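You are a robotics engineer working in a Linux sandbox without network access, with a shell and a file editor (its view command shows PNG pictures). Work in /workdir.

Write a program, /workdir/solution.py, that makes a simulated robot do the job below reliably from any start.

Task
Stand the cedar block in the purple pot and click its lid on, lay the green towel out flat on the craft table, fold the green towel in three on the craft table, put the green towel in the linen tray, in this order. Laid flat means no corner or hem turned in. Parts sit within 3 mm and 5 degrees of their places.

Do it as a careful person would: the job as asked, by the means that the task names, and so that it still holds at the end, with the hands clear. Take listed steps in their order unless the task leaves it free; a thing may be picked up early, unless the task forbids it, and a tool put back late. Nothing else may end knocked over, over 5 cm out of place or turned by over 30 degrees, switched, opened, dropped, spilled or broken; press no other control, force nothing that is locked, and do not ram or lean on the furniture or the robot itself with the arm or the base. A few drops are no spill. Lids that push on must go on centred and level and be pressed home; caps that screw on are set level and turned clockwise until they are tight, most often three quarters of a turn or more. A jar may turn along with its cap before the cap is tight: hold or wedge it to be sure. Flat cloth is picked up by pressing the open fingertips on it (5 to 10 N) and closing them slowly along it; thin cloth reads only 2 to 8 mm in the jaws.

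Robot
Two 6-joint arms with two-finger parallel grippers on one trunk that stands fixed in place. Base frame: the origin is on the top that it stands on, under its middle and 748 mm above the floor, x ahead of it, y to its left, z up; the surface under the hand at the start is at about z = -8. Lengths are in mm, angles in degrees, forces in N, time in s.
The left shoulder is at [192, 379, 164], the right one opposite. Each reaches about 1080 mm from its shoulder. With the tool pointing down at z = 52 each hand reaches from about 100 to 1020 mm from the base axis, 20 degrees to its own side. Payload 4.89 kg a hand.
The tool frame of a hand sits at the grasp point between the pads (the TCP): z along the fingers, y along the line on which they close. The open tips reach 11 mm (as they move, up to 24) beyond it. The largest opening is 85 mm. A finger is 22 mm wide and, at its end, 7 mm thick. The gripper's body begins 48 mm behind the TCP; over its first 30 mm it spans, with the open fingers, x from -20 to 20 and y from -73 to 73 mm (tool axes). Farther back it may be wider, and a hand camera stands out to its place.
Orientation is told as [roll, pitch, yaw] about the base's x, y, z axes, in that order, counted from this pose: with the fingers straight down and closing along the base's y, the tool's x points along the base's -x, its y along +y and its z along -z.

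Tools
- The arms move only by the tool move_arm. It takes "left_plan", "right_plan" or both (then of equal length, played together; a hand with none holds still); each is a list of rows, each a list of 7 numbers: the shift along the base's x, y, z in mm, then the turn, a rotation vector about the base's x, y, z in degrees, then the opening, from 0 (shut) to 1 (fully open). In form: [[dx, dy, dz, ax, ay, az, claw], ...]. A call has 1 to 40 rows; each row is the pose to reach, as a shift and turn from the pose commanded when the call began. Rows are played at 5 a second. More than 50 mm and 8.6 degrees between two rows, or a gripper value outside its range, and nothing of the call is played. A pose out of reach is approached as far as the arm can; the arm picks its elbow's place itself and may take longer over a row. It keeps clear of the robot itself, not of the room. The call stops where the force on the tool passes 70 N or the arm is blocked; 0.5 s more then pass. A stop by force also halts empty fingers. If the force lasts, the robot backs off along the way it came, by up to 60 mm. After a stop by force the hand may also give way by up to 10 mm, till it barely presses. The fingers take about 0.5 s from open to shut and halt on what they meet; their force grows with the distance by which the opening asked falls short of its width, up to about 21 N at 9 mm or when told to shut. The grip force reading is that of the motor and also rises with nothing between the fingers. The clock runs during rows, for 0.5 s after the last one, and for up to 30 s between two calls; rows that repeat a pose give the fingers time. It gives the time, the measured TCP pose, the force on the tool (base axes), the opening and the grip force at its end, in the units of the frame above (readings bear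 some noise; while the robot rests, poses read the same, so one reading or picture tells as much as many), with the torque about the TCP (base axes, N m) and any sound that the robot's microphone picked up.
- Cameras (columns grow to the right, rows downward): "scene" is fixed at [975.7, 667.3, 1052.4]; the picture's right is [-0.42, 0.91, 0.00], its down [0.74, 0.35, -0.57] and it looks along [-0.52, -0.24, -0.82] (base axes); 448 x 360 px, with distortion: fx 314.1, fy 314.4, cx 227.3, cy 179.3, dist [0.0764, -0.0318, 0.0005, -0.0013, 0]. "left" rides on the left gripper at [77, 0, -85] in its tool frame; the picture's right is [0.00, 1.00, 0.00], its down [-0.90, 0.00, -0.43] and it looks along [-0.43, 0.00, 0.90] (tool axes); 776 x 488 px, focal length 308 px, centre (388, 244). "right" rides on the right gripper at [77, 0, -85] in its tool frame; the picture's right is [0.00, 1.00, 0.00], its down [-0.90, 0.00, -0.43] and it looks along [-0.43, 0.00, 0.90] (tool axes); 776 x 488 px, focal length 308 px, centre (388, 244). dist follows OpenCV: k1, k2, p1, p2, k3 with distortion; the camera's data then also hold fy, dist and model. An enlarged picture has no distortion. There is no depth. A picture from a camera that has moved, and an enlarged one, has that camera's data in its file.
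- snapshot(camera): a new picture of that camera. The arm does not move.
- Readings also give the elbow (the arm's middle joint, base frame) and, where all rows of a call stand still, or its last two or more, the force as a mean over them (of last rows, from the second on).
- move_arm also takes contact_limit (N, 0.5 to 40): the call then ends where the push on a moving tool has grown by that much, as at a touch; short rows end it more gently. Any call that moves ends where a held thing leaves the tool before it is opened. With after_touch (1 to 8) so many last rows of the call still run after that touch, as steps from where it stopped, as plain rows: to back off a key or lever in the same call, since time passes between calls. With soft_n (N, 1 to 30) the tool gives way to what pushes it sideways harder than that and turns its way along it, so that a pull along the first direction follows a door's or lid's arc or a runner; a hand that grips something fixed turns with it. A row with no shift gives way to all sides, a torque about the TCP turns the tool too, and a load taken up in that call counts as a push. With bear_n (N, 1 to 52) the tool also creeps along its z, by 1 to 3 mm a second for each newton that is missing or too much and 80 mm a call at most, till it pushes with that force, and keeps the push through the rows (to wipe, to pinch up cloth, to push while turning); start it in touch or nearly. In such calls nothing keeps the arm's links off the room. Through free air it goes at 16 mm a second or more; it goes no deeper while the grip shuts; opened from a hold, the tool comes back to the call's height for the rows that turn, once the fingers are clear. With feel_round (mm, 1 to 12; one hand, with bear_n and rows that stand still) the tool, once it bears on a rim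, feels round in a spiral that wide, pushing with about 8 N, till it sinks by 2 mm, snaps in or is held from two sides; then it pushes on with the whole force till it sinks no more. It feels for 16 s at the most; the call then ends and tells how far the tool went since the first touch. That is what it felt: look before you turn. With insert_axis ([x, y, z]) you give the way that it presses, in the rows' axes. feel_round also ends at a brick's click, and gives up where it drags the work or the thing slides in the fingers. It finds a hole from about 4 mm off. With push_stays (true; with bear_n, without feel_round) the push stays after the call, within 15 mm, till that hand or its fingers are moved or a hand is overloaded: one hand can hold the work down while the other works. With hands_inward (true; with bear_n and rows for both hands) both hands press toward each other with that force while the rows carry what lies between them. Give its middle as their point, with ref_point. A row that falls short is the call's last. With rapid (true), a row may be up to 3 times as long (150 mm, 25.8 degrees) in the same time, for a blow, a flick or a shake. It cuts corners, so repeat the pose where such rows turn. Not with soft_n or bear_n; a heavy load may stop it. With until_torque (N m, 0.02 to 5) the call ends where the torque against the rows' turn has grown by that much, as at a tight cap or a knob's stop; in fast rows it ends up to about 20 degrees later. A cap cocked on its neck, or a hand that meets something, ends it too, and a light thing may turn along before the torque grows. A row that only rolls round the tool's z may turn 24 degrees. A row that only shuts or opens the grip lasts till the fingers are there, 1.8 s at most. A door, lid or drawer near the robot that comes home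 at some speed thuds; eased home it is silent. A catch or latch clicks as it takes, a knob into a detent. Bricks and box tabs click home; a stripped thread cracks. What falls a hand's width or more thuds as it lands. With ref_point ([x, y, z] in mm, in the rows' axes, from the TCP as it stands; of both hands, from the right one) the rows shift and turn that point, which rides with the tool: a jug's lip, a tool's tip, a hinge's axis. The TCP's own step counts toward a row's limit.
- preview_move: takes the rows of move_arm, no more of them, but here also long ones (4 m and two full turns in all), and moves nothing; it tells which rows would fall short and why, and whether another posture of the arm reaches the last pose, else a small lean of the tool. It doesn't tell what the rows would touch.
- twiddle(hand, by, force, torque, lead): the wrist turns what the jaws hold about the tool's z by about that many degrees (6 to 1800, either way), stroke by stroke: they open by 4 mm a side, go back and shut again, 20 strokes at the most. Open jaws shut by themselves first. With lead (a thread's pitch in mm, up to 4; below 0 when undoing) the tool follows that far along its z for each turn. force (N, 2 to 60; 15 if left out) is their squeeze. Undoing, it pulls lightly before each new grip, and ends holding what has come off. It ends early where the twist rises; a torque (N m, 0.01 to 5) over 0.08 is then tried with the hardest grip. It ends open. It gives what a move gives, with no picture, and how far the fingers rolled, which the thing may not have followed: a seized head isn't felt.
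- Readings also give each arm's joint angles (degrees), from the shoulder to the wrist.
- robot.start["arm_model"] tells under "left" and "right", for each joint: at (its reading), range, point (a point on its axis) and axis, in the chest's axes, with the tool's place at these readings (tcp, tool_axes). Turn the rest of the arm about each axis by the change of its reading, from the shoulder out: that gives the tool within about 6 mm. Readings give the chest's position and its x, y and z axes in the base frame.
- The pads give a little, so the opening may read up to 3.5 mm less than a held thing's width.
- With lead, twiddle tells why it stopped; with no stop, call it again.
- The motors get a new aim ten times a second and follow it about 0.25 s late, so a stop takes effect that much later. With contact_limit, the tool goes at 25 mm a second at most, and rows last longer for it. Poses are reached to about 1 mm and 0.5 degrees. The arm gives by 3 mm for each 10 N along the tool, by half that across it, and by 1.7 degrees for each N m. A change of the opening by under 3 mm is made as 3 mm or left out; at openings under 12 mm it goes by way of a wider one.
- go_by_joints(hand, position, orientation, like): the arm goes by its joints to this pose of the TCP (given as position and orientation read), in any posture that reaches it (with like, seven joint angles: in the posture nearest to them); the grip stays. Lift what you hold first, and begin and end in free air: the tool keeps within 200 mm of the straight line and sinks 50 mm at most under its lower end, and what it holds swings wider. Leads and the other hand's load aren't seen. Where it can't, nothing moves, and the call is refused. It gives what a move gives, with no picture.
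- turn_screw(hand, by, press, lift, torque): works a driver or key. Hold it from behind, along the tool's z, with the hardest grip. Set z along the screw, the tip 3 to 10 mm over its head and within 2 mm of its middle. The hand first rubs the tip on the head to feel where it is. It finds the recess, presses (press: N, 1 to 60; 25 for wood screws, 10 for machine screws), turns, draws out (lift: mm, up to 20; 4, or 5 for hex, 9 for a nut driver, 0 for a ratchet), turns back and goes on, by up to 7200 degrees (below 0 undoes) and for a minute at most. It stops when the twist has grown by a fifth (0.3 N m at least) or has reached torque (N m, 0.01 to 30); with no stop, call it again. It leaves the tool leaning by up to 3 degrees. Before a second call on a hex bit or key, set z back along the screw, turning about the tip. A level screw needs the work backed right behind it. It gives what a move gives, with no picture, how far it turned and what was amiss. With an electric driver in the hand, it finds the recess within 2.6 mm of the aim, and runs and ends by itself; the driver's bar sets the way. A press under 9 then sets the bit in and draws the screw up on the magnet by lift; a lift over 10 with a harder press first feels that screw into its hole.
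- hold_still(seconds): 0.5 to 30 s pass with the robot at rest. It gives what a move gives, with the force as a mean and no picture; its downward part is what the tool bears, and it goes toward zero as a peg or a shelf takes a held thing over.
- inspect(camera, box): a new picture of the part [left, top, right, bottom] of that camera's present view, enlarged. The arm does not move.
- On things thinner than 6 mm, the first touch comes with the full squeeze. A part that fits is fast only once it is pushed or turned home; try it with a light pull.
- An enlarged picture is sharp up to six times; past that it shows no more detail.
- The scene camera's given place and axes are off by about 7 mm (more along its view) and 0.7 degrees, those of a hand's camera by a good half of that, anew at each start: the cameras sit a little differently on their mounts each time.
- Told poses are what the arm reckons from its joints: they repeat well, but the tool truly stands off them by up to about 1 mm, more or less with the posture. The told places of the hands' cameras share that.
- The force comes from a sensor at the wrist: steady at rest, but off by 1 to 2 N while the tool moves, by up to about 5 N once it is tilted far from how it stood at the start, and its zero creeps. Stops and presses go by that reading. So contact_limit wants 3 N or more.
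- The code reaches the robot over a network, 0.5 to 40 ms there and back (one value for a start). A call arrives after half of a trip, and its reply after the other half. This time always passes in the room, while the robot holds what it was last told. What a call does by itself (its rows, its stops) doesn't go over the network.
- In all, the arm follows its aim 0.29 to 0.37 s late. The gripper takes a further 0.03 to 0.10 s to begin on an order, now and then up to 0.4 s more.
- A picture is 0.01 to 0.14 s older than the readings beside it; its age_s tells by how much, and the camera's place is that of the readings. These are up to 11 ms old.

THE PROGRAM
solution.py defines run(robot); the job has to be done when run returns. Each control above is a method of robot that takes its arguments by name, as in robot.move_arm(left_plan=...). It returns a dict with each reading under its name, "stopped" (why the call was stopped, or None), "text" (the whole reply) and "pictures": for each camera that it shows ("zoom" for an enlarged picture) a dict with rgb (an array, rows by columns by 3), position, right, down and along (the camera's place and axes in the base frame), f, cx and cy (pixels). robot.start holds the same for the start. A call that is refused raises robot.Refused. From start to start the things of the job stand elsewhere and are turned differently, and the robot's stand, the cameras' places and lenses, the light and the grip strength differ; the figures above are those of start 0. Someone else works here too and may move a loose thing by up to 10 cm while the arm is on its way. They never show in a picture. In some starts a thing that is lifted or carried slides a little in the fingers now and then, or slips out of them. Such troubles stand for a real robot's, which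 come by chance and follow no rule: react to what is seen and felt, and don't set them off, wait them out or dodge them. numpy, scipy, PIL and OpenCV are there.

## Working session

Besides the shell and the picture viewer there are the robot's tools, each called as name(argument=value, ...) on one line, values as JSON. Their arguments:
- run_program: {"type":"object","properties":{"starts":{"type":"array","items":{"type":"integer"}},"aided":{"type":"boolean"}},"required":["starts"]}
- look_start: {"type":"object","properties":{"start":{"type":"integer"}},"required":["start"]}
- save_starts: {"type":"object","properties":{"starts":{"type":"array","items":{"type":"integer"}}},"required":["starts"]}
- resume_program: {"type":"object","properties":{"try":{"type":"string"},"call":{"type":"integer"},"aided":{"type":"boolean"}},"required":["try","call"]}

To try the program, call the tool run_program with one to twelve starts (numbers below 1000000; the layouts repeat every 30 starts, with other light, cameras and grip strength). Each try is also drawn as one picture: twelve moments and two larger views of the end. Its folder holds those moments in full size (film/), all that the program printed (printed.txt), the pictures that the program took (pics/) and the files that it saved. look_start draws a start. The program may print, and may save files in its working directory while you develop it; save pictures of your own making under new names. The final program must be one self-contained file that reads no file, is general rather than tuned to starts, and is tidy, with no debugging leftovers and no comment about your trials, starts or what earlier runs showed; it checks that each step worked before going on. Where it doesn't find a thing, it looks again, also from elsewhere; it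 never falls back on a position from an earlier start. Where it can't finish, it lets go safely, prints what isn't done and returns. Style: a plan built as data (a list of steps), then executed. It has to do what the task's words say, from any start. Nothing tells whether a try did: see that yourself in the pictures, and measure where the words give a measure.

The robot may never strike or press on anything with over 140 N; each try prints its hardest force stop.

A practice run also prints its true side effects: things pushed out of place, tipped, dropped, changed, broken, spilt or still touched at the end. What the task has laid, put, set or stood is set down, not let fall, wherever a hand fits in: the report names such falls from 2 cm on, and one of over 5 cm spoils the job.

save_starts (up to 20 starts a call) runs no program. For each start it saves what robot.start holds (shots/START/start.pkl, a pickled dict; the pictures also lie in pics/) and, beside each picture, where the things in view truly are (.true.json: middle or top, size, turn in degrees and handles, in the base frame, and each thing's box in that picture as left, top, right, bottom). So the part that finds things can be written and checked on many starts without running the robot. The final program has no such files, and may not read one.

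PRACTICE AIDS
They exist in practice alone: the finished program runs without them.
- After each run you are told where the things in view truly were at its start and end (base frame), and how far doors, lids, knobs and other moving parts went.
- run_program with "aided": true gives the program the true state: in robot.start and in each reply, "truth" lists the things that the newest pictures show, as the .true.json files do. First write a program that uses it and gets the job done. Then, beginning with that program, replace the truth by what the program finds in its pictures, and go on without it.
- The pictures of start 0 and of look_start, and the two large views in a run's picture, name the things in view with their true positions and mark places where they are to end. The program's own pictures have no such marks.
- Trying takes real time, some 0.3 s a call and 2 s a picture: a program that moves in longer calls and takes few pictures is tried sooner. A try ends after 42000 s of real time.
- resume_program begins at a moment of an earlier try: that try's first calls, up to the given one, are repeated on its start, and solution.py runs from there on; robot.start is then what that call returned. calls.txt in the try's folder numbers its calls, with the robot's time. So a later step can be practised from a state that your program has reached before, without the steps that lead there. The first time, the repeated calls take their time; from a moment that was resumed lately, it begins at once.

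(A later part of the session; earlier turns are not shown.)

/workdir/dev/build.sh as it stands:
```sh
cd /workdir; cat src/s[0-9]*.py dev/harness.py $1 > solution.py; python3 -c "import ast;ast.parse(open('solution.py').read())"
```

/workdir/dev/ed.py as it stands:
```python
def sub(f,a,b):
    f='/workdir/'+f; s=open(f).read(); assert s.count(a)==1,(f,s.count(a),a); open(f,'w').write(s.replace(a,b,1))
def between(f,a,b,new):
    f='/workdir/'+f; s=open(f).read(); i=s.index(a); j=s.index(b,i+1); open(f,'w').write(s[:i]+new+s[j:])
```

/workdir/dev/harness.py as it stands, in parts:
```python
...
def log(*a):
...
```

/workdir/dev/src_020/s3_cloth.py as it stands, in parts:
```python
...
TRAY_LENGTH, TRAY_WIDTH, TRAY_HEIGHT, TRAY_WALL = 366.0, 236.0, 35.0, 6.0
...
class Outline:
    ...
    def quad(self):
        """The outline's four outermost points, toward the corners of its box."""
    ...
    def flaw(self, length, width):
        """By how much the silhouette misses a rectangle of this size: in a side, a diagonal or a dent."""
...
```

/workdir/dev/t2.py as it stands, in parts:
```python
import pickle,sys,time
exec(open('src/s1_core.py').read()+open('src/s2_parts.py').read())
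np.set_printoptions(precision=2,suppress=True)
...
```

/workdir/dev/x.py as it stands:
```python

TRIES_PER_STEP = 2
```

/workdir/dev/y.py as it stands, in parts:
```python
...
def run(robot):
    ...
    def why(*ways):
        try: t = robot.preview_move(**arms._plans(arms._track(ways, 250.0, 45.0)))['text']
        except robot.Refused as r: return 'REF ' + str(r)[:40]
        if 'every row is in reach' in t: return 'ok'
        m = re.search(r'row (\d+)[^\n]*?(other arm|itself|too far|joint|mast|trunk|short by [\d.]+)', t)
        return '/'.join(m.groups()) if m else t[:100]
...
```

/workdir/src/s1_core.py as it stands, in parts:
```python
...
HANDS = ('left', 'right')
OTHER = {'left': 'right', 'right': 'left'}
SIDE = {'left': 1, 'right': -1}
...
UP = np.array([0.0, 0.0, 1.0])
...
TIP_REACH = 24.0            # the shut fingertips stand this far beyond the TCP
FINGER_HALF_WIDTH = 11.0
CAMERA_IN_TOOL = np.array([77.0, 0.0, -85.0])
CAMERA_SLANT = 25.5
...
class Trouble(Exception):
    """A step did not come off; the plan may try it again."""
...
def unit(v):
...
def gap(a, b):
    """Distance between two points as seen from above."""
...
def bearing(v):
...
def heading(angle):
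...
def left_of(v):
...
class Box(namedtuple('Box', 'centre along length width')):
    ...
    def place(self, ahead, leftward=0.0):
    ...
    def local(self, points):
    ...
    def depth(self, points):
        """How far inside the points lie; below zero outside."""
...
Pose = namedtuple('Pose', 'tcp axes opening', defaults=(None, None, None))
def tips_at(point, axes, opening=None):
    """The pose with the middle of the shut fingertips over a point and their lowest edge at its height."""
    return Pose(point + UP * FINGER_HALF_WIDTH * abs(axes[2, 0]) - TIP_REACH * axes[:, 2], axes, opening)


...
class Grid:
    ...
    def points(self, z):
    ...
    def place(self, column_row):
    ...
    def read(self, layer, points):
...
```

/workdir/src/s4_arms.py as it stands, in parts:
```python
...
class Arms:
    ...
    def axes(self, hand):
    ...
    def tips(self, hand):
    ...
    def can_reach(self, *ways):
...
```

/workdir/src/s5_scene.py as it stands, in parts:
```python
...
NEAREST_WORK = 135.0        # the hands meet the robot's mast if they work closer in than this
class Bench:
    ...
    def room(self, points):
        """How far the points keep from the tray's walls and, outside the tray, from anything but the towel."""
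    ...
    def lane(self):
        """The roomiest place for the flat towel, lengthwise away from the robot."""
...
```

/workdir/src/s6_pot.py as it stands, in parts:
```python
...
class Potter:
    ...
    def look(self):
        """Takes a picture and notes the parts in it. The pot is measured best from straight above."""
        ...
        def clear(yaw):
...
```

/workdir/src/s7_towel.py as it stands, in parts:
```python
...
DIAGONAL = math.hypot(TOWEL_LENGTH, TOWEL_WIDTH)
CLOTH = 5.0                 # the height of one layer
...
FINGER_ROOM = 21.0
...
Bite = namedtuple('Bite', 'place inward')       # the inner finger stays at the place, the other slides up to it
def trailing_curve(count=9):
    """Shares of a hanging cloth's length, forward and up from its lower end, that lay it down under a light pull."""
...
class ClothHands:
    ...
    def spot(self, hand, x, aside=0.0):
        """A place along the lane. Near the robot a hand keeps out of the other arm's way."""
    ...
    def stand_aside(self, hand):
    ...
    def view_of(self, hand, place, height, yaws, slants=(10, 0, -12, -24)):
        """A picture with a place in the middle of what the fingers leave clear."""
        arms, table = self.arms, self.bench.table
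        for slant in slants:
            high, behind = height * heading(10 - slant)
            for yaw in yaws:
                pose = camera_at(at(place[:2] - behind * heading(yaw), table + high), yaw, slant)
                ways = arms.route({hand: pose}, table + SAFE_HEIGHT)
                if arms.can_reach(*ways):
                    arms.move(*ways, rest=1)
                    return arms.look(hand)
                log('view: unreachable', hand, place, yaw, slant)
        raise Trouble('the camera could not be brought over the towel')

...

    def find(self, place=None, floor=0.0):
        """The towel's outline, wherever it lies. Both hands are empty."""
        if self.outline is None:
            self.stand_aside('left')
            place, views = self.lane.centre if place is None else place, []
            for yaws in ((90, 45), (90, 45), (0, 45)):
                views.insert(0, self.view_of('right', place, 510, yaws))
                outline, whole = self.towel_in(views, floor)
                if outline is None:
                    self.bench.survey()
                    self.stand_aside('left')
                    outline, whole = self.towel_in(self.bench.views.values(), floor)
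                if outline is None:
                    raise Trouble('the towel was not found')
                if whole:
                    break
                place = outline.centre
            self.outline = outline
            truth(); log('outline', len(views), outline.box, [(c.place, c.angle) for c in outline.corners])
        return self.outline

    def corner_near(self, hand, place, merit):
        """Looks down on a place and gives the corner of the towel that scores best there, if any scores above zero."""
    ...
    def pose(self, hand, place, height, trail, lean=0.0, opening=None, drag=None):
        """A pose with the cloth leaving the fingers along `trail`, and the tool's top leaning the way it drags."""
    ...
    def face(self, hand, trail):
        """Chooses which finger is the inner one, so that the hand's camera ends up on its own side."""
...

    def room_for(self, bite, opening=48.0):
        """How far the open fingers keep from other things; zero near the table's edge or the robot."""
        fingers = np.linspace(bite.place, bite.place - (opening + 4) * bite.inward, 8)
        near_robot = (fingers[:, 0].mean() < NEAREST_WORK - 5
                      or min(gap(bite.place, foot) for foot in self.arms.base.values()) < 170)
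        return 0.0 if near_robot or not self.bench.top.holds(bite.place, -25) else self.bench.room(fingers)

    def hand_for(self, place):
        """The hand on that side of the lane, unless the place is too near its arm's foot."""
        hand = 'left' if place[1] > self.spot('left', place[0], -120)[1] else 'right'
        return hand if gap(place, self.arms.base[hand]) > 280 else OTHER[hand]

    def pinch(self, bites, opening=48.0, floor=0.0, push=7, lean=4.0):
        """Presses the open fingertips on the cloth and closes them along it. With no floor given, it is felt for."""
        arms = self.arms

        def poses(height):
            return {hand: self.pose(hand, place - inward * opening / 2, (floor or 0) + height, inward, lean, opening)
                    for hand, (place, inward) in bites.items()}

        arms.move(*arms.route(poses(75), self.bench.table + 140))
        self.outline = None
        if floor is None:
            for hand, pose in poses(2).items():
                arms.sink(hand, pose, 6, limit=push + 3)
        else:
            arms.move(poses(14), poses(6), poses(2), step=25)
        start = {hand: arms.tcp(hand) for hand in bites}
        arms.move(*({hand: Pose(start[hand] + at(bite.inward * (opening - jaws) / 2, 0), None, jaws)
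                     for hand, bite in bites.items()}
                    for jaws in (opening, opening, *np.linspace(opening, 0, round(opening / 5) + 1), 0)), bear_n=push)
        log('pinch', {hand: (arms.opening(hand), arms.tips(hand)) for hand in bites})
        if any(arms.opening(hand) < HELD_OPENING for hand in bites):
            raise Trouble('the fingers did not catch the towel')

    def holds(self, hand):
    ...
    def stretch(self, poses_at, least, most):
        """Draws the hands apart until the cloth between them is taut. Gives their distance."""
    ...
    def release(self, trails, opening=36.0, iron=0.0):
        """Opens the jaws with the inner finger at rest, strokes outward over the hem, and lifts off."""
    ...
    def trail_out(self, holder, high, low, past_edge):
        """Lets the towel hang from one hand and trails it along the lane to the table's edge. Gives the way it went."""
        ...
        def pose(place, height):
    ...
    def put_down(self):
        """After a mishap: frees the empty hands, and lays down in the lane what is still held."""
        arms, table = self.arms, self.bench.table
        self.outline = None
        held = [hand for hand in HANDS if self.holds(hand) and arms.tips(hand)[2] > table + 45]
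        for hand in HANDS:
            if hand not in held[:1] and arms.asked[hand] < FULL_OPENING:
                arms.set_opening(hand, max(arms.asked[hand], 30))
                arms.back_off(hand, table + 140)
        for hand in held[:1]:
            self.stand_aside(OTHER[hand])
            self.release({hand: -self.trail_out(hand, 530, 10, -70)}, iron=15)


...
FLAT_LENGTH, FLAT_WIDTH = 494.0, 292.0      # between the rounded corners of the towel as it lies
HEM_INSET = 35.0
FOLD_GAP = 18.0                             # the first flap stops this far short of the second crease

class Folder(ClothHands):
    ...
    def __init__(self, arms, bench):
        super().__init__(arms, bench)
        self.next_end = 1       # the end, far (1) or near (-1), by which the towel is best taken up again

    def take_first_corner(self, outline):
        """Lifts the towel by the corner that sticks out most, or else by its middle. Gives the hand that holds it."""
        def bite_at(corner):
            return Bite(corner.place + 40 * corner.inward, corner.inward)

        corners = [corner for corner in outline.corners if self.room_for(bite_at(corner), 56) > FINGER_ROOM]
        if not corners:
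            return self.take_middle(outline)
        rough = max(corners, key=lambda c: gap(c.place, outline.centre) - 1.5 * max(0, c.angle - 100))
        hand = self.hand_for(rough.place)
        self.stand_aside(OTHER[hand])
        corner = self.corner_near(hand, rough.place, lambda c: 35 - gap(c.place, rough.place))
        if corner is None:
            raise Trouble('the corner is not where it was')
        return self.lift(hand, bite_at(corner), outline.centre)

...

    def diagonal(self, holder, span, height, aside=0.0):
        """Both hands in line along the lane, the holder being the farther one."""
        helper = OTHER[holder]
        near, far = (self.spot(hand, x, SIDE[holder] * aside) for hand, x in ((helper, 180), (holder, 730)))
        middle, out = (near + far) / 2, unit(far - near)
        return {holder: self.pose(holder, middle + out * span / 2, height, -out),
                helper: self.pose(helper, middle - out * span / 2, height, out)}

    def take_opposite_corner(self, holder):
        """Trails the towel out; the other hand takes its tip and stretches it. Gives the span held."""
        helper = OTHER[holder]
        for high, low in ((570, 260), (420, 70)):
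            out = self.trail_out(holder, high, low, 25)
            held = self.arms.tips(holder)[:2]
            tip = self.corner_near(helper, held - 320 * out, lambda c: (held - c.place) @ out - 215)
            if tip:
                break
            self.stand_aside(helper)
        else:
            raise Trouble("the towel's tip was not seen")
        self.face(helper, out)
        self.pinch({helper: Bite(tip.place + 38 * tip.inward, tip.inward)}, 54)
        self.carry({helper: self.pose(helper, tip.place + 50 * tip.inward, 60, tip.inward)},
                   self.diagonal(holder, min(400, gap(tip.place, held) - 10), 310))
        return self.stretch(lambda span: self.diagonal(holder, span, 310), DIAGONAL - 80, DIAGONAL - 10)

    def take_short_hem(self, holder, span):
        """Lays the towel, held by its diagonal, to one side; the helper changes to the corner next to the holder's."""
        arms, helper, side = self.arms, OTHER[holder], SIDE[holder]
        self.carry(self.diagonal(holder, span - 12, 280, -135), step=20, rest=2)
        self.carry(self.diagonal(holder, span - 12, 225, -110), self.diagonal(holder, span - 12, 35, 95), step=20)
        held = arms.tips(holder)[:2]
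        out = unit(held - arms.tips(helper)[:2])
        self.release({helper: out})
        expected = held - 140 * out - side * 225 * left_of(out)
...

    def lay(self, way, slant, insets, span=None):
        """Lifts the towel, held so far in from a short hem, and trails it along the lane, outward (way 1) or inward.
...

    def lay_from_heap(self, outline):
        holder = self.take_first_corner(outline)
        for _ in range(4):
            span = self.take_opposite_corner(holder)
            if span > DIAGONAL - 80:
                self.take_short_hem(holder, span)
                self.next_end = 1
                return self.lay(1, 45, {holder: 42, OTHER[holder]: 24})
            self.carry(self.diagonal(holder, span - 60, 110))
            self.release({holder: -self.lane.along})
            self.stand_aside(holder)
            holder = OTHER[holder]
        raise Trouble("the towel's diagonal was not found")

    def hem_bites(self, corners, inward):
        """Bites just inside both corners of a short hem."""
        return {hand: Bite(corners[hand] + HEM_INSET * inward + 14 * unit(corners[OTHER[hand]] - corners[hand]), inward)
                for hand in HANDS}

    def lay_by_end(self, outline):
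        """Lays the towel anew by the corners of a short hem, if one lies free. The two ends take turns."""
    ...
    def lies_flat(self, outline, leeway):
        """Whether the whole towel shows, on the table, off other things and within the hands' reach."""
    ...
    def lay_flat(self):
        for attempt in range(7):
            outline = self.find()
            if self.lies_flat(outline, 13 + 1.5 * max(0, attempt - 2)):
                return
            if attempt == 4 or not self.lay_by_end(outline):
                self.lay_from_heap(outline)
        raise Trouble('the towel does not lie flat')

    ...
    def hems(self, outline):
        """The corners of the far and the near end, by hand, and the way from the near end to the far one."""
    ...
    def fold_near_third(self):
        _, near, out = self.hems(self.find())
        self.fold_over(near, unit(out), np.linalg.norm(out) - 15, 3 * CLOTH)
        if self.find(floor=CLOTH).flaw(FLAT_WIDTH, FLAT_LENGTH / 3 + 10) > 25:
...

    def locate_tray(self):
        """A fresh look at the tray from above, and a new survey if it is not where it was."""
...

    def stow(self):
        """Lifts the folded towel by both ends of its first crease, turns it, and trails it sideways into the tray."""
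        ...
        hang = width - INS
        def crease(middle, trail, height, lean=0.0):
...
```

```bash
cd /workdir && cut -d' ' -f4- runs/036_start17/log.txt | sed 's/short by //g' | cut -c1-150
```

```text
315 -330 -12 (10/other arm, ok, ok, 10/other arm, 10/other arm) (0, 41)
315 -330 2 (ok, ok, ok, ok, ok) (0, 35)
315 -330 17 (ok, ok, ok, ok, ok) (0, 30)
315 -380 -12 (ok, ok, ok, 9/other arm, ok) (8, 41)
315 -380 2 (ok, ok, ok, ok, ok) (4, 35)
315 -380 17 (8/4.0, ok, ok, ok, ok) (0, 30)
315 -430 -12 (ok, ok, ok, 9/other arm, ok) (20, 37)
315 -430 2 (8/16.0, ok, ok, ok, 7/other arm) (14, 31)
315 -430 17 (ok, ok, ok, 8/other arm, 7/other arm) (8, 26)
315 -480 -12 (ok, ok, ok, ok, ok) (32, 31)
315 -480 2 (ok, ok, ok, ok, 7/other arm) (26, 26)
315 -480 17 (7/other arm, ok, 7/other arm, 7/other arm, 7/other arm) (18, 19)
345 -330 -12 (ok, ok, ok, ok, ok) (2, 33)
345 -330 2 (ok, ok, ok, ok, ok) (0, 28)
345 -330 17 (ok, ok, ok, ok, ok) (0, 22)
345 -380 -12 (ok, ok, ok, ok, ok) (12, 31)
345 -380 2 (ok, ok, ok, ok, ok) (6, 28)
345 -380 17 (ok, ok, ok, ok, ok) (2, 22)
345 -430 -12 (ok, ok, ok, ok, ok) (22, 30)
345 -430 2 (ok, ok, ok, ok, ok) (16, 24)
345 -430 17 (ok, ok, ok, ok, ok) (10, 19)
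345 -480 -12 (ok, ok, ok, ok, ok) (36, 24)
345 -480 2 (ok, ok, ok, ok, ok) (28, 19)
345 -480 17 (ok, ok, ok, ok, 7/other arm) (22, 12)
```

```bash
cd /workdir && sed -n '/^#19[2-9]\|^#2[0-6]/p' runs/028_start162/log.txt | grep -v outline | cut -c1-150 | head -30; echo; sed -n '/^#18[0-9]\|^#19\|^#2[0-6]/p' runs/028_start164/log.txt | cut -c1-200 | tail -22; echo;  tail -12 runs/028_start162/log.txt | cut -c1-150
```

```text
#192 t386 w1007    T ((277, -358, 6), (539, -478, 2), (485, -583, 7), (201, -500, 6)) 0.36 27.00
#192 t386 w1007 stowed [[ 140.6  -74.1]
#192 t386 w1007 flaw [-38.9 -21.5  17.2   2.9  -5.3  -5.9] 26.27 1.00
#192 t386 w1007 TROUBLE put it in the linen tray the towel does not lie neatly in the tray
#193 t386 w1007    T ((277, -358, 6), (539, -478, 2), (485, -583, 7), (201, -500, 6)) 0.36 27.00
#193 t386 w1007 STEP lay the towel out flat
#203 t402 w1023    T ((277, -358, 6), (539, -478, 2), (485, -583, 7), (201, -500, 6)) 0.36 27.00
#203 t402 w1023 flat? False True
#203 t402 w1023 flaw [-150.5 -133.9 -176.7 -191.  -228.9 -230.3] 26.90 0.37
#208 t418 w1079 pinch {right: (8.70, [ 455.  -564.4    8. ])}
#223 t461 w1344 corner left [ 528.  -105.5] 0.74 83.04
#223 t461 w1344    T ((584, -169, 25), (633, -164, 64), (735, -78, 45), (604, -95, 2)) 0.18 80.00
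#226 t469 w1396 pinch {left: (6.40, [ 565.3 -105.9    2.2])}
#227 t470 w1405    REACH left hand out of reach, approached as far as the arm can: row 2 (row 2: the arm would meet the other arm; short by 11.0 mm an
#227 t470 w1405 TROUBLE lay the towel out flat a pose was out of reach
#228 t470 w1406    T ((583, -168, 17), (636, -171, 61), (735, -78, 45), (608, -98, 1)) 0.17 80.00
#239 t495 w1541 STEP lay the towel out flat
#242 t498 w1545    T ((571, -153, -5), (565, -157, 69), (661, -79, 8), (541, -82, 0)) 0.18 69.00
#242 t498 w1545 flat? True True
#242 t498 w1545 flaw [-126.7 -187.5 -347.7 -325.8 -406.2 -341.4] 27.72 0.12
#246 t506 w1552 corner left [660.9 -65.6] -130.70 65.73
#246 t506 w1552    T ((571, -153, -5), (565, -157, 69), (661, -79, 8), (541, -82, 0)) 0.18 69.00
#250 t517 w1597 pinch {left: (8.70, [636.2 -94.2   7.7])}
#261 t548 w1730    REACH left hand out of reach, approached as far as the arm can: row 26 (row 26: the arm would meet the other arm; short by 4.0 mm a
#265 t558 w1773 corner right [ 493.5 -174.8] 14.39 128.99
#265 t558 w1773    T ((499, -225, -4), (694, -82, 13), (753, -138, 60), (537, -131, 1)) 0.25 94.00
#268 t566 w1815 pinch {right: (6.10, [ 529.4 -165.4   -0.7])}

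#191 t356 w890 outline 2 ([ 401.3 -365.4], [ 0.9 -0.4], 312.82, 187.15) (([ 224.  -388.5], 94.91), ([ 515.  -483.2], 106.11), ([ 559.8 -356.8], 115.25), ([ 302.7 -224.2], 109.60))
#191 t356 w890 flat? False True
#191 t356 w890 flaw [-157.9 -109.9 -204.7 -188.  -239.  -236.5] 11.05 0.36
#198 t375 w958 pinch {left: (8.80, [ 275.9 -380.1   13. ])}
#213 t416 w1198 corner right [512.5  24. ] -10.87 93.60
#213 t416 w1198    T ((691, 122, 13), (560, 14, 5), (585, -87, 0), (705, 33, 44)) 0.25 85.00
#216 t423 w1242 pinch {right: (4.00, [549.9  17.3   4.9])}
#217 t424 w1250    REACH right hand out of reach, approached as far as the arm can: row 2 (row 2: the arm would meet the other arm; short by 3.0 mm and 0.0 degrees)
#217 t424 w1250 TROUBLE lay the towel out flat a pose was out of reach
#218 t424 w1251    T ((693, 122, 12), (563, 14, 5), (590, -90, -1), (706, 32, 42)) 0.24 85.00
#229 t449 w1390 STEP lay the towel out flat
#233 t456 w1397    T ((608, 118, 17), (530, 27, -1), (567, -106, 3), (630, 37, 21)) 0.24 71.00
#233 t456 w1397 outline 1 ([623.8  12.9], [0.9 0.5], 225.44, 195.49) (([ 578.9 -117. ], 108.93), ([723.2 -43.1], 103.51), ([701.1 105.9], 115.43), ([616.3 119.9], 101.57), ([501.8  26. ], 109.30))
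#233 t456 w1397 flat? True False
#233 t456 w1397 flaw [-124.7 -130.8 -304.6 -327.1 -340.6 -323.3] 29.66 0.24
#237 t463 w1403 corner left [610.4 117.9] -50.38 110.04
#237 t463 w1403    T ((608, 118, 17), (530, 27, -1), (567, -106, 3), (630, 37, 21)) 0.24 71.00
#241 t476 w1450 pinch {left: (0.00, [634.6  88.4  10. ])}
#241 t476 w1450 TROUBLE lay the towel out flat the fingers did not catch the towel
#242 t476 w1451    T ((642, 95, 8), (529, 27, -1), (568, -105, 3), (628, 38, 20)) 0.24 53.00
#245 t480 w1470 END {cedar block: ([ 0. -1.  6.], 0), vented lid: ([ 0.  0. 17.], 0)}
#245 t480 w1470    T ((631, 114, 9), (536, 25, -1), (565, -111, 3), (636, 26, 21)) 0.24 62.00

#283 t608 w2003 pinch {left: (10.70, [ 480.  -106.9    0.1])}
#285 t616 w2041 stretch True 439.60
#286 t617 w2048 stretch True 456.78
#287 t619 w2056 stretch True 463.73
#296 t648 w2180 corner right [ 381.2 -214.6] 27.42 88.92
#296 t648 w2180    T ((804, -68, 101), (752, -131, 261), (529, -92, -5), (379, -214, 3)) 0.30 287.00
#299 t656 w2218 pinch {right: (5.50, [ 414.9 -196.9   -4.9])}
#301 t664 w2255 stretch True 534.24
#311 t681 w2325 TROUBLE lay the towel out flat the corner next to the held one was not found
#312 t681 w2326    T ((629, -99, -4), (719, -37, 33), (337, -195, -5), (219, -55, 28)) 0.52 59.00
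#315 t684 w2334 END {cedar block: ([0. 1. 6.], 0), vented lid: ([ 0.  1. 18.], 0)}
#315 t684 w2334    T ((629, -100, -4), (765, -24, -1), (337, -195, -5), (230, -64, 28)) 0.62 32.00
```

```bash
cd /workdir && for d in runs/028_*; do grep -B3 -E "flaw .* (0\.9[0-9]|1\.0[0-9])$" $d/log.txt | grep -A3 -E " T .* (0\.9.|1\.00) " | grep -E " T |flaw" | sed -E 's/.* T .*\)\) //; s/^(#[0-9]+) t[0-9]+ w[0-9]+/\1/' | paste - - | sed "s/^/${d: -3} /"; done; python3 dev/tv.py 'runs/028_*' 0.9 2
```

```text
162 0.99 5.00	#144 flaw [ -7.6  -0.5  -5.4  -3.8   1.5 -13.6] 6.21 1.00
162 1.00 7.00	#158 flaw [-6.   1.3 -2.2 -0.4 -1.1 -3.6] 6.41 1.01
163 0.97 11.00	#161 flaw [ -5.7   0.8  -3.2 -21.8  -5.9 -18.3] 9.17 0.98
163 1.00 7.00	#175 flaw [ 2.3 -1.8  0.9 -3.1 -0.9 -0.8] 4.89 1.01
163 0.95 17.00	#310 flaw [-10.    2.8  -2.1 -39.4 -12.  -28.1] 20.43 0.96
163 1.00 9.00	#324 flaw [-7.4  1.3 -3.2 -3.6  0.1 -9.2] 6.82 1.00
164 1.00 9.00	#146 flaw [-8.8  1.5  0.7 -2.   1.4 -6.3] 6.68 1.01
165 1.00 5.00	#202 flaw [-7.2  5.5 -0.7 -1.4 -2.4 -0.4] 6.24 1.01
165 0.98 18.00	#320 flaw [ -9.1   4.6 -12.7  -2.7 -10.7  -5. ] 8.30 0.99
166 0.99 11.00	#145 flaw [-8.2  1.1  0.3 -2.5 -3.8 -1.7] 7.38 1.01
166 1.00 4.00	#291 flaw [-8.2  2.3 -1.2 -2.4 -6.  -0.1] 6.92 1.01
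166 1.00 4.00	#305 flaw [-5.3  3.6 -4.4 -3.4 -5.8 -1.8] 5.77 1.01
167 0.99 12.00	#144 flaw [-6.2  1.9  1.7 -7.5  1.2 -8.5] 8.12 1.00
168 0.99 9.00	#142 flaw [-11.2   3.4  -0.4  -3.5   2.1  -9.6] 7.07 1.00
168 0.96 22.00	#282 flaw [ -6.    6.7   2.3 -38.3 -22.9  -8.5] 14.17 0.97
168 0.97 17.00	#296 flaw [ -0.3   5.8   3.4 -33.9 -16.8  -7.1] 6.98 0.98
168 1.00 8.00	#310 flaw [1.  0.5 0.1 1.3 0.  1.9] 4.64 1.02
169 1.00 3.00	#132 flaw [-7.3  3.  -1.  -4.5  0.  -7. ] 6.83 1.01
169 0.99 4.00	#270 flaw [ -8.3   4.7   3.7 -13.4  -5.   -5.3] 6.92 1.00
169 1.00 3.00	#284 flaw [-4.2  4.1  1.6 -4.5 -2.4 -0.2] 5.01 1.01
21
```

View /workdir/view/a.png

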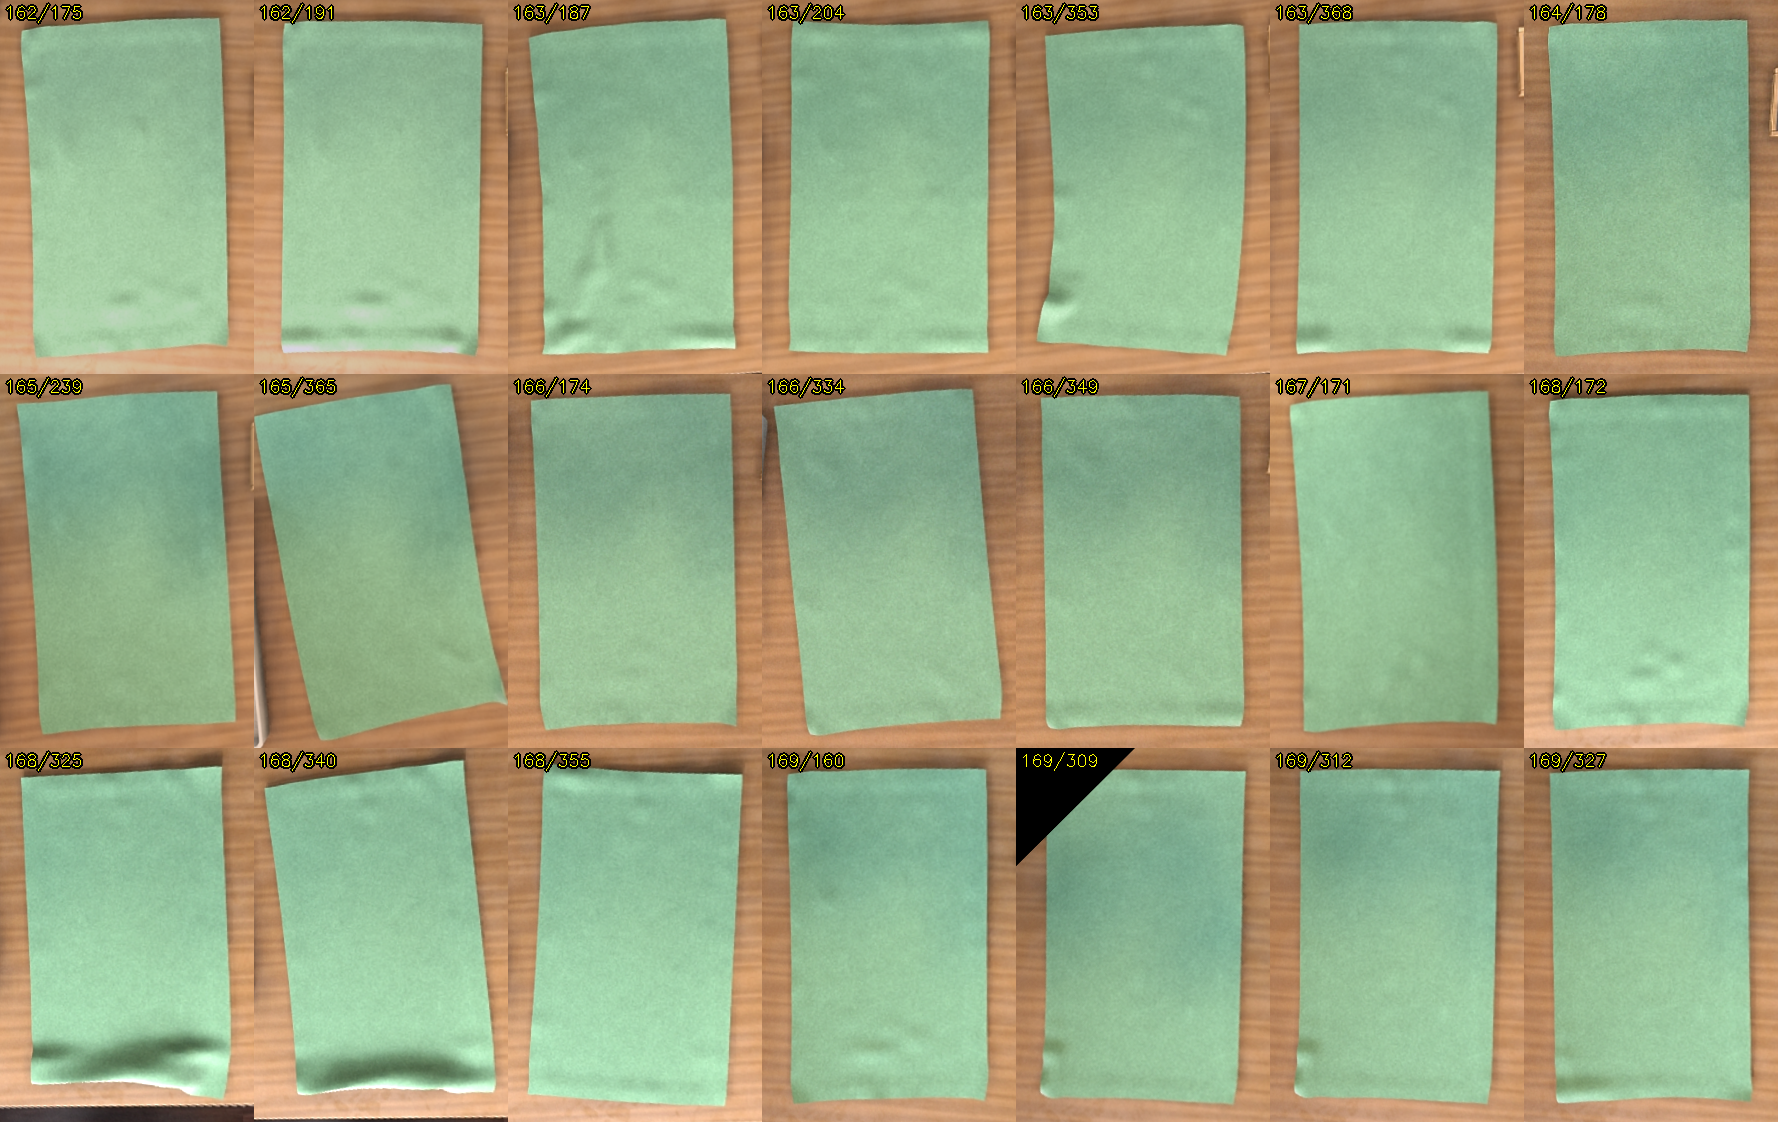

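```bash
cd /workdir && cat > /tmp/e6.py <<'EOF'
exec(open('/workdir/dev/ed.py').read())
f='/workdir/src/s7_towel.py'; s=open(f).read(); i=s.index("    def stow(self):")
s=s[:i]+'''    def crease(self, span, middle, trail, height, lean=0.0):
        """Both hands on the folded towel's first crease."""
        return {hand: self.pose(hand, middle - SIDE[hand] * left_of(trail) * span / 2, height, trail, lean)
                for hand in HANDS}

    def ways_into(self, tray, span, width, lead_in=()):
        """Ways, within both arms' reach, that bring the hanging towel over the tray and trail it sideways into it."""
        hang = width - CREASE_INSET
        shifts = [(0, 0), (20, 0), (-18, 14), (20, 14), (20, -14)]
        if gap(tray.place(span / 2, -30), self.arms.base['left']) > 1010:
            shifts.insert(0, shifts.pop(2))
        for ahead, leftward in shifts:
            begin = leftward + width / 2 + 6
            ways = [self.crease(span, tray.place(ahead, begin + 10), tray.across, hang + CARRY_HEIGHT),
                    *(self.crease(span, tray.place(ahead, begin - (hang + 10) * along), tray.across, 18 + hang * up, 10)
                      for along, up in trailing_curve())]
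            if self.arms.can_reach(*lead_in, *ways):
                log('into tray', ahead, leftward)
                return ways
        raise Trouble('the linen tray is out of reach')

    def stow(self):
        """Lifts the folded towel by both ends of its first crease, which keeps its flaps shut, and lays it in the tray."""
        arms = self.arms
        tray = self.locate_tray()
        far, _, out = self.hems(self.find(floor=CLOTH, anew=True))
        inward, width = -unit(out), np.linalg.norm(out)
        hang, span = width - CREASE_INSET, gap(*far.values()) - 56
        start = sum(far.values()) / 2 + CREASE_INSET * inward
        lift = [self.crease(span, start + 0.8 * hang * (1 - along) * inward, inward, 10 + hang * up)
                for along, up in trailing_curve(5)[::-1]]
        carry = [self.crease(span, middle, -heading(angle), hang + CARRY_HEIGHT)
                 for middle, angle in zip(np.linspace(start + 0.8 * hang * inward, tray.place(40, 240), 6),
                                          np.linspace(bearing(out), bearing(-tray.across), 6))]
        self.pinch({hand: Bite(start - SIDE[hand] * left_of(inward) * span / 2, inward) for hand in HANDS}, 56, CLOTH, 9)
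        span = gap(arms.tips('left'), arms.tips('right'))
        self.carry(*lift, *carry, step=20, rest=1)
        views = [arms.look(hand) for hand in HANDS]
        self.carry(*self.ways_into(tray, span, width), step=15)
        self.release(dict.fromkeys(HANDS, tray.across), iron=6)
        towel, tray = self.find(tray.centre, 3 * CLOTH), self.locate_tray()
        log('stowed', tray.local(towel.quad()).astype(int).tolist())
        if towel.flaw(FLAT_WIDTH, FLAT_LENGTH / 3) > 45 or not tray.holds(towel.points, 3).all():
            raise Trouble('the towel does not lie neatly in the tray')


'''
s=s.replace("""        lift = [self.crease(""","""        for hand in HANDS:
            self.face(hand, inward)
        lift = [self.crease(""")
s=s.replace(", lead_in=()):", "):").replace("can_reach(*lead_in, *ways)", "can_reach(*ways)")
open(f,'w').write(s)
sub('src/s7_towel.py', """    def find(self, place=None, floor=0.0):""", """    def find(self, place=None, floor=0.0, anew=False):""")
sub('src/s7_towel.py', """        if self.outline is None:
            self.stand_aside""", """        if anew or self.outline is None:
            self.stand_aside""")
sub('src/s7_towel.py', """FOLD_GAP = 18.0 """, """CREASE_INSET = 55.0
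CARRY_HEIGHT = TRAY_HEIGHT + 40             # of the hanging towel's lower edge
FOLD_GAP = 15.0 """)
sub('src/s7_towel.py', "np.linalg.norm(out) - 15, 3 * CLOTH", "np.linalg.norm(out) - 12, 3 * CLOTH")
sub('src/s7_towel.py', "def pinch(self, bites, opening=48.0, floor=0.0, push=7, lean=4.0):", "def pinch(self, bites, opening=48.0, floor=0.0, push=7):")
sub('src/s7_towel.py', "(floor or 0) + height, inward, lean, opening)", "(floor or 0) + height, inward, 4, opening)")
sub('src/s1_core.py', '''    """The pose with the middle of the shut fingertips over a point and their lowest edge at its height."""
    return Pose(point + UP * FINGER_HALF_WIDTH * abs(axes[2, 0]) - TIP_REACH * axes[:, 2], axes, opening)
''', '''    """The pose with the middle of the shut fingertips over a point and the hand's lowest edge at its height."""
    sag = max(FINGER_HALF_WIDTH * abs(axes[2, 0]), KNUCKLE @ np.abs(axes[2]))
    return Pose(point + UP * sag - TIP_REACH * axes[:, 2], axes, opening)
''')
sub('src/s1_core.py', "CAMERA_IN_TOOL = ", "KNUCKLE = np.array([18.0, 66.0, -72.0])     # from the shut fingertips, in the tool's axes\nCAMERA_IN_TOOL = ")
# recovery
between('src/s7_towel.py', "    def hand_for(", "    def pinch(", '''    def hand_for(self, place):
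        return 'left' if place[1] > max(self.spot('left', place[0], -120)[1], -200) else 'right'

''')
between('src/s7_towel.py', "    def room_for(", "    def hand_for(", '''    def room_for(self, bite, opening=48.0):
        """How far the open fingers keep from other things; zero near the table's edge or the robot."""
        fingers = np.linspace(bite.place, bite.place - (opening + 4) * bite.inward, 8)
        if not self.bench.top.holds(bite.place, -25) or fingers[:, 0].mean() < NEAREST_WORK - 5:
            return 0.0
        return self.bench.room(fingers)

''')
between('src/s7_towel.py', "    def take_first_corner(", "    def diagonal(", '''    def handy(self, bite):
        """Whether one hand can take the crumpled towel there."""
        return self.room_for(bite, 56) > FINGER_ROOM and gap(bite.place, self.arms.base[self.hand_for(bite.place)]) > 270

    def take_first_corner(self, outline):
        """Lifts the towel by the corner that sticks out most. Gives the hand that holds it, or None if no corner is free."""
        def bite_at(corner):
            return Bite(corner.place + 40 * corner.inward, corner.inward)

        corners = [corner for corner in outline.corners if self.handy(bite_at(corner))]
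        if not corners:
            return None
        rough = max(corners, key=lambda c: (gap(c.place, outline.centre) - 1.5 * max(0, c.angle - 100)
                                            - 200 * sum(gap(c.place, tried) < 30 for tried in self.tried)))
        self.tried.append(rough.place)
        hand = self.hand_for(bite_at(rough).place)
        self.stand_aside(OTHER[hand])
        corner = self.corner_near(hand, rough.place, lambda c: 35 - gap(c.place, rough.place))
        if corner is None:
            raise Trouble('the corner is not where it was')
        self.lift(hand, bite_at(corner if self.handy(bite_at(corner)) else rough), outline.centre)
        return hand

    def drag_into_lane(self, outline):
        """Takes the towel wherever the fingers have room and lays it down in the lane."""
        bites = [Bite(outline.centre + share * (point - outline.centre), heading(angle))
                 for point in outline.points[::10] for share in (0.2, 0.45, 0.7) for angle in (0, 90, 180, 270)]
        bites = [bite for bite in bites if self.handy(bite) and outline.depth(bite.place) > 10]
        if not bites:
            raise Trouble('there is no room to take the towel')
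        bite = max(bites, key=lambda b: (min(self.room_for(b, 56), 35) + min(outline.depth(b.place - 28 * b.inward), 25)
                                         + 0.05 * gap(b.place, outline.centre)))
        hand = self.hand_for(bite.place)
        self.stand_aside(OTHER[hand])
        self.lift(hand, bite, outline.centre)
        self.put_down()

    def lift(self, hand, bite, over):
        self.face(hand, -self.lane.along)
        self.pinch({hand: bite}, 56, floor=None)
        self.carry({hand: self.pose(hand, bite.place + 20 * bite.inward, 110, bite.inward)},
                   {hand: self.pose(hand, (bite.place + 2 * over) / 3, 350, bite.inward)})
        self.tried.clear()

''')
sub('src/s7_towel.py', """best taken up again
""", """best taken up again
        self.tried = []         # corners that were gone for in vain
""")
between('src/s7_towel.py', "    def take_opposite_corner(", "    def take_short_hem(", '''    def take_opposite_corner(self, holder):
        """Trails the towel out; the other hand takes its tip and stretches it. Gives the span held, zero if no tip shows."""
        helper = OTHER[holder]
        for high, low in ((570, 260), (420, 70)):
            out = self.trail_out(holder, high, low, 25)
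            held = self.arms.tips(holder)[:2]
            tip = self.corner_near(helper, held - 320 * out, lambda c: (held - c.place) @ out - 235)
            bite = tip and Bite(tip.place + 38 * tip.inward, tip.inward)
            if tip and self.room_for(bite, 54) > 12:
                self.face(helper, out)
                self.pinch({helper: bite}, 54)
                self.carry({helper: self.pose(helper, bite.place, 60, tip.inward)},
                           self.diagonal(holder, np.clip(gap(tip.place, held) - 10, 240, 400), 310))
                return self.stretch(lambda span: self.diagonal(holder, span, 310), DIAGONAL - 80, DIAGONAL - 10)
            self.stand_aside(helper)
        return 0.0

''')
between('src/s7_towel.py', "    def lay_from_heap(", "    def hem_bites(", '''    def lay_from_heap(self, outline):
        """Works from corner to corner until the hands hold a diagonal, then a short hem, and lays the towel by that."""
        holder = self.take_first_corner(outline)
        if holder is None:
            return self.drag_into_lane(outline)
        for _ in range(4):
            span = self.take_opposite_corner(holder)
            if span > DIAGONAL - 80:
                self.take_short_hem(holder, span)
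                self.next_end = 1
                return self.lay(1, 45, {holder: 42, OTHER[holder]: 24})
            if not span:
                break
            self.carry(self.diagonal(holder, max(span - 60, 240), 110))
            self.release({holder: -self.lane.along})
            self.stand_aside(holder)
            holder = OTHER[holder]
        return self.put_down()

''')
sub('src/s7_towel.py', "self.trail_out(hand, 530, 10, -70)", "self.trail_out(hand, 530, 15, -120)")
sub('src/s7_towel.py', """        for attempt in range(7):
            outline = self.find()
            if self.lies_flat(outline, 13 + 1.5 * max(0, attempt - 2)):
                return
            if attempt == 4 or not self.lay_by_end(outline):
                self.lay_from_heap(outline)
""", """        by_end = 0
        for _ in range(8):
            outline = self.find()
            if self.lies_flat(outline, 12 + 1.5 * by_end):
                return
            if by_end < 3 and self.lay_by_end(outline):
                by_end += 1
            else:
                by_end = 0
                self.lay_from_heap(outline)
""")
EOF
python3 /tmp/e6.py; grep -n "def spot" -A4 src/s7_towel.py; grep -h "corner " runs/028_*/log.txt | awk '{print $5,$6,$7,$8}' | grep -E "\[ ?(1[0-9][0-9]|2[0-2][0-9])\." | head -20
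```

```text
31:    def spot(self, hand, x, aside=0.0):
32-        """A place along the lane. Near the robot a hand keeps out of the other arm's way."""
33-        place = self.lane.place((x - self.lane.centre[0]) / self.lane.along[0])
34-        return np.array([x, SIDE[hand] * max(SIDE[hand] * (place[1] + aside), min(-40, 260 - x))])
35-
left [184.7 84.1] -39.52
```

```bash
cd /workdir && python3 - <<'EOF'
exec(open('/workdir/dev/ed.py').read())
sub('src/s7_towel.py', """        span = gap(arms.tips('left'), arms.tips('right'))
        self.carry(*lift""", """        self.carry(*lift""")
EOF
printf '\nTRIES_PER_STEP = 3\n' > dev/x.py; sh dev/build.sh dev/x.py; python3 -m pyflakes solution.py 2>&1 | head
```

```text
python3.13: No module named pyflakes
```

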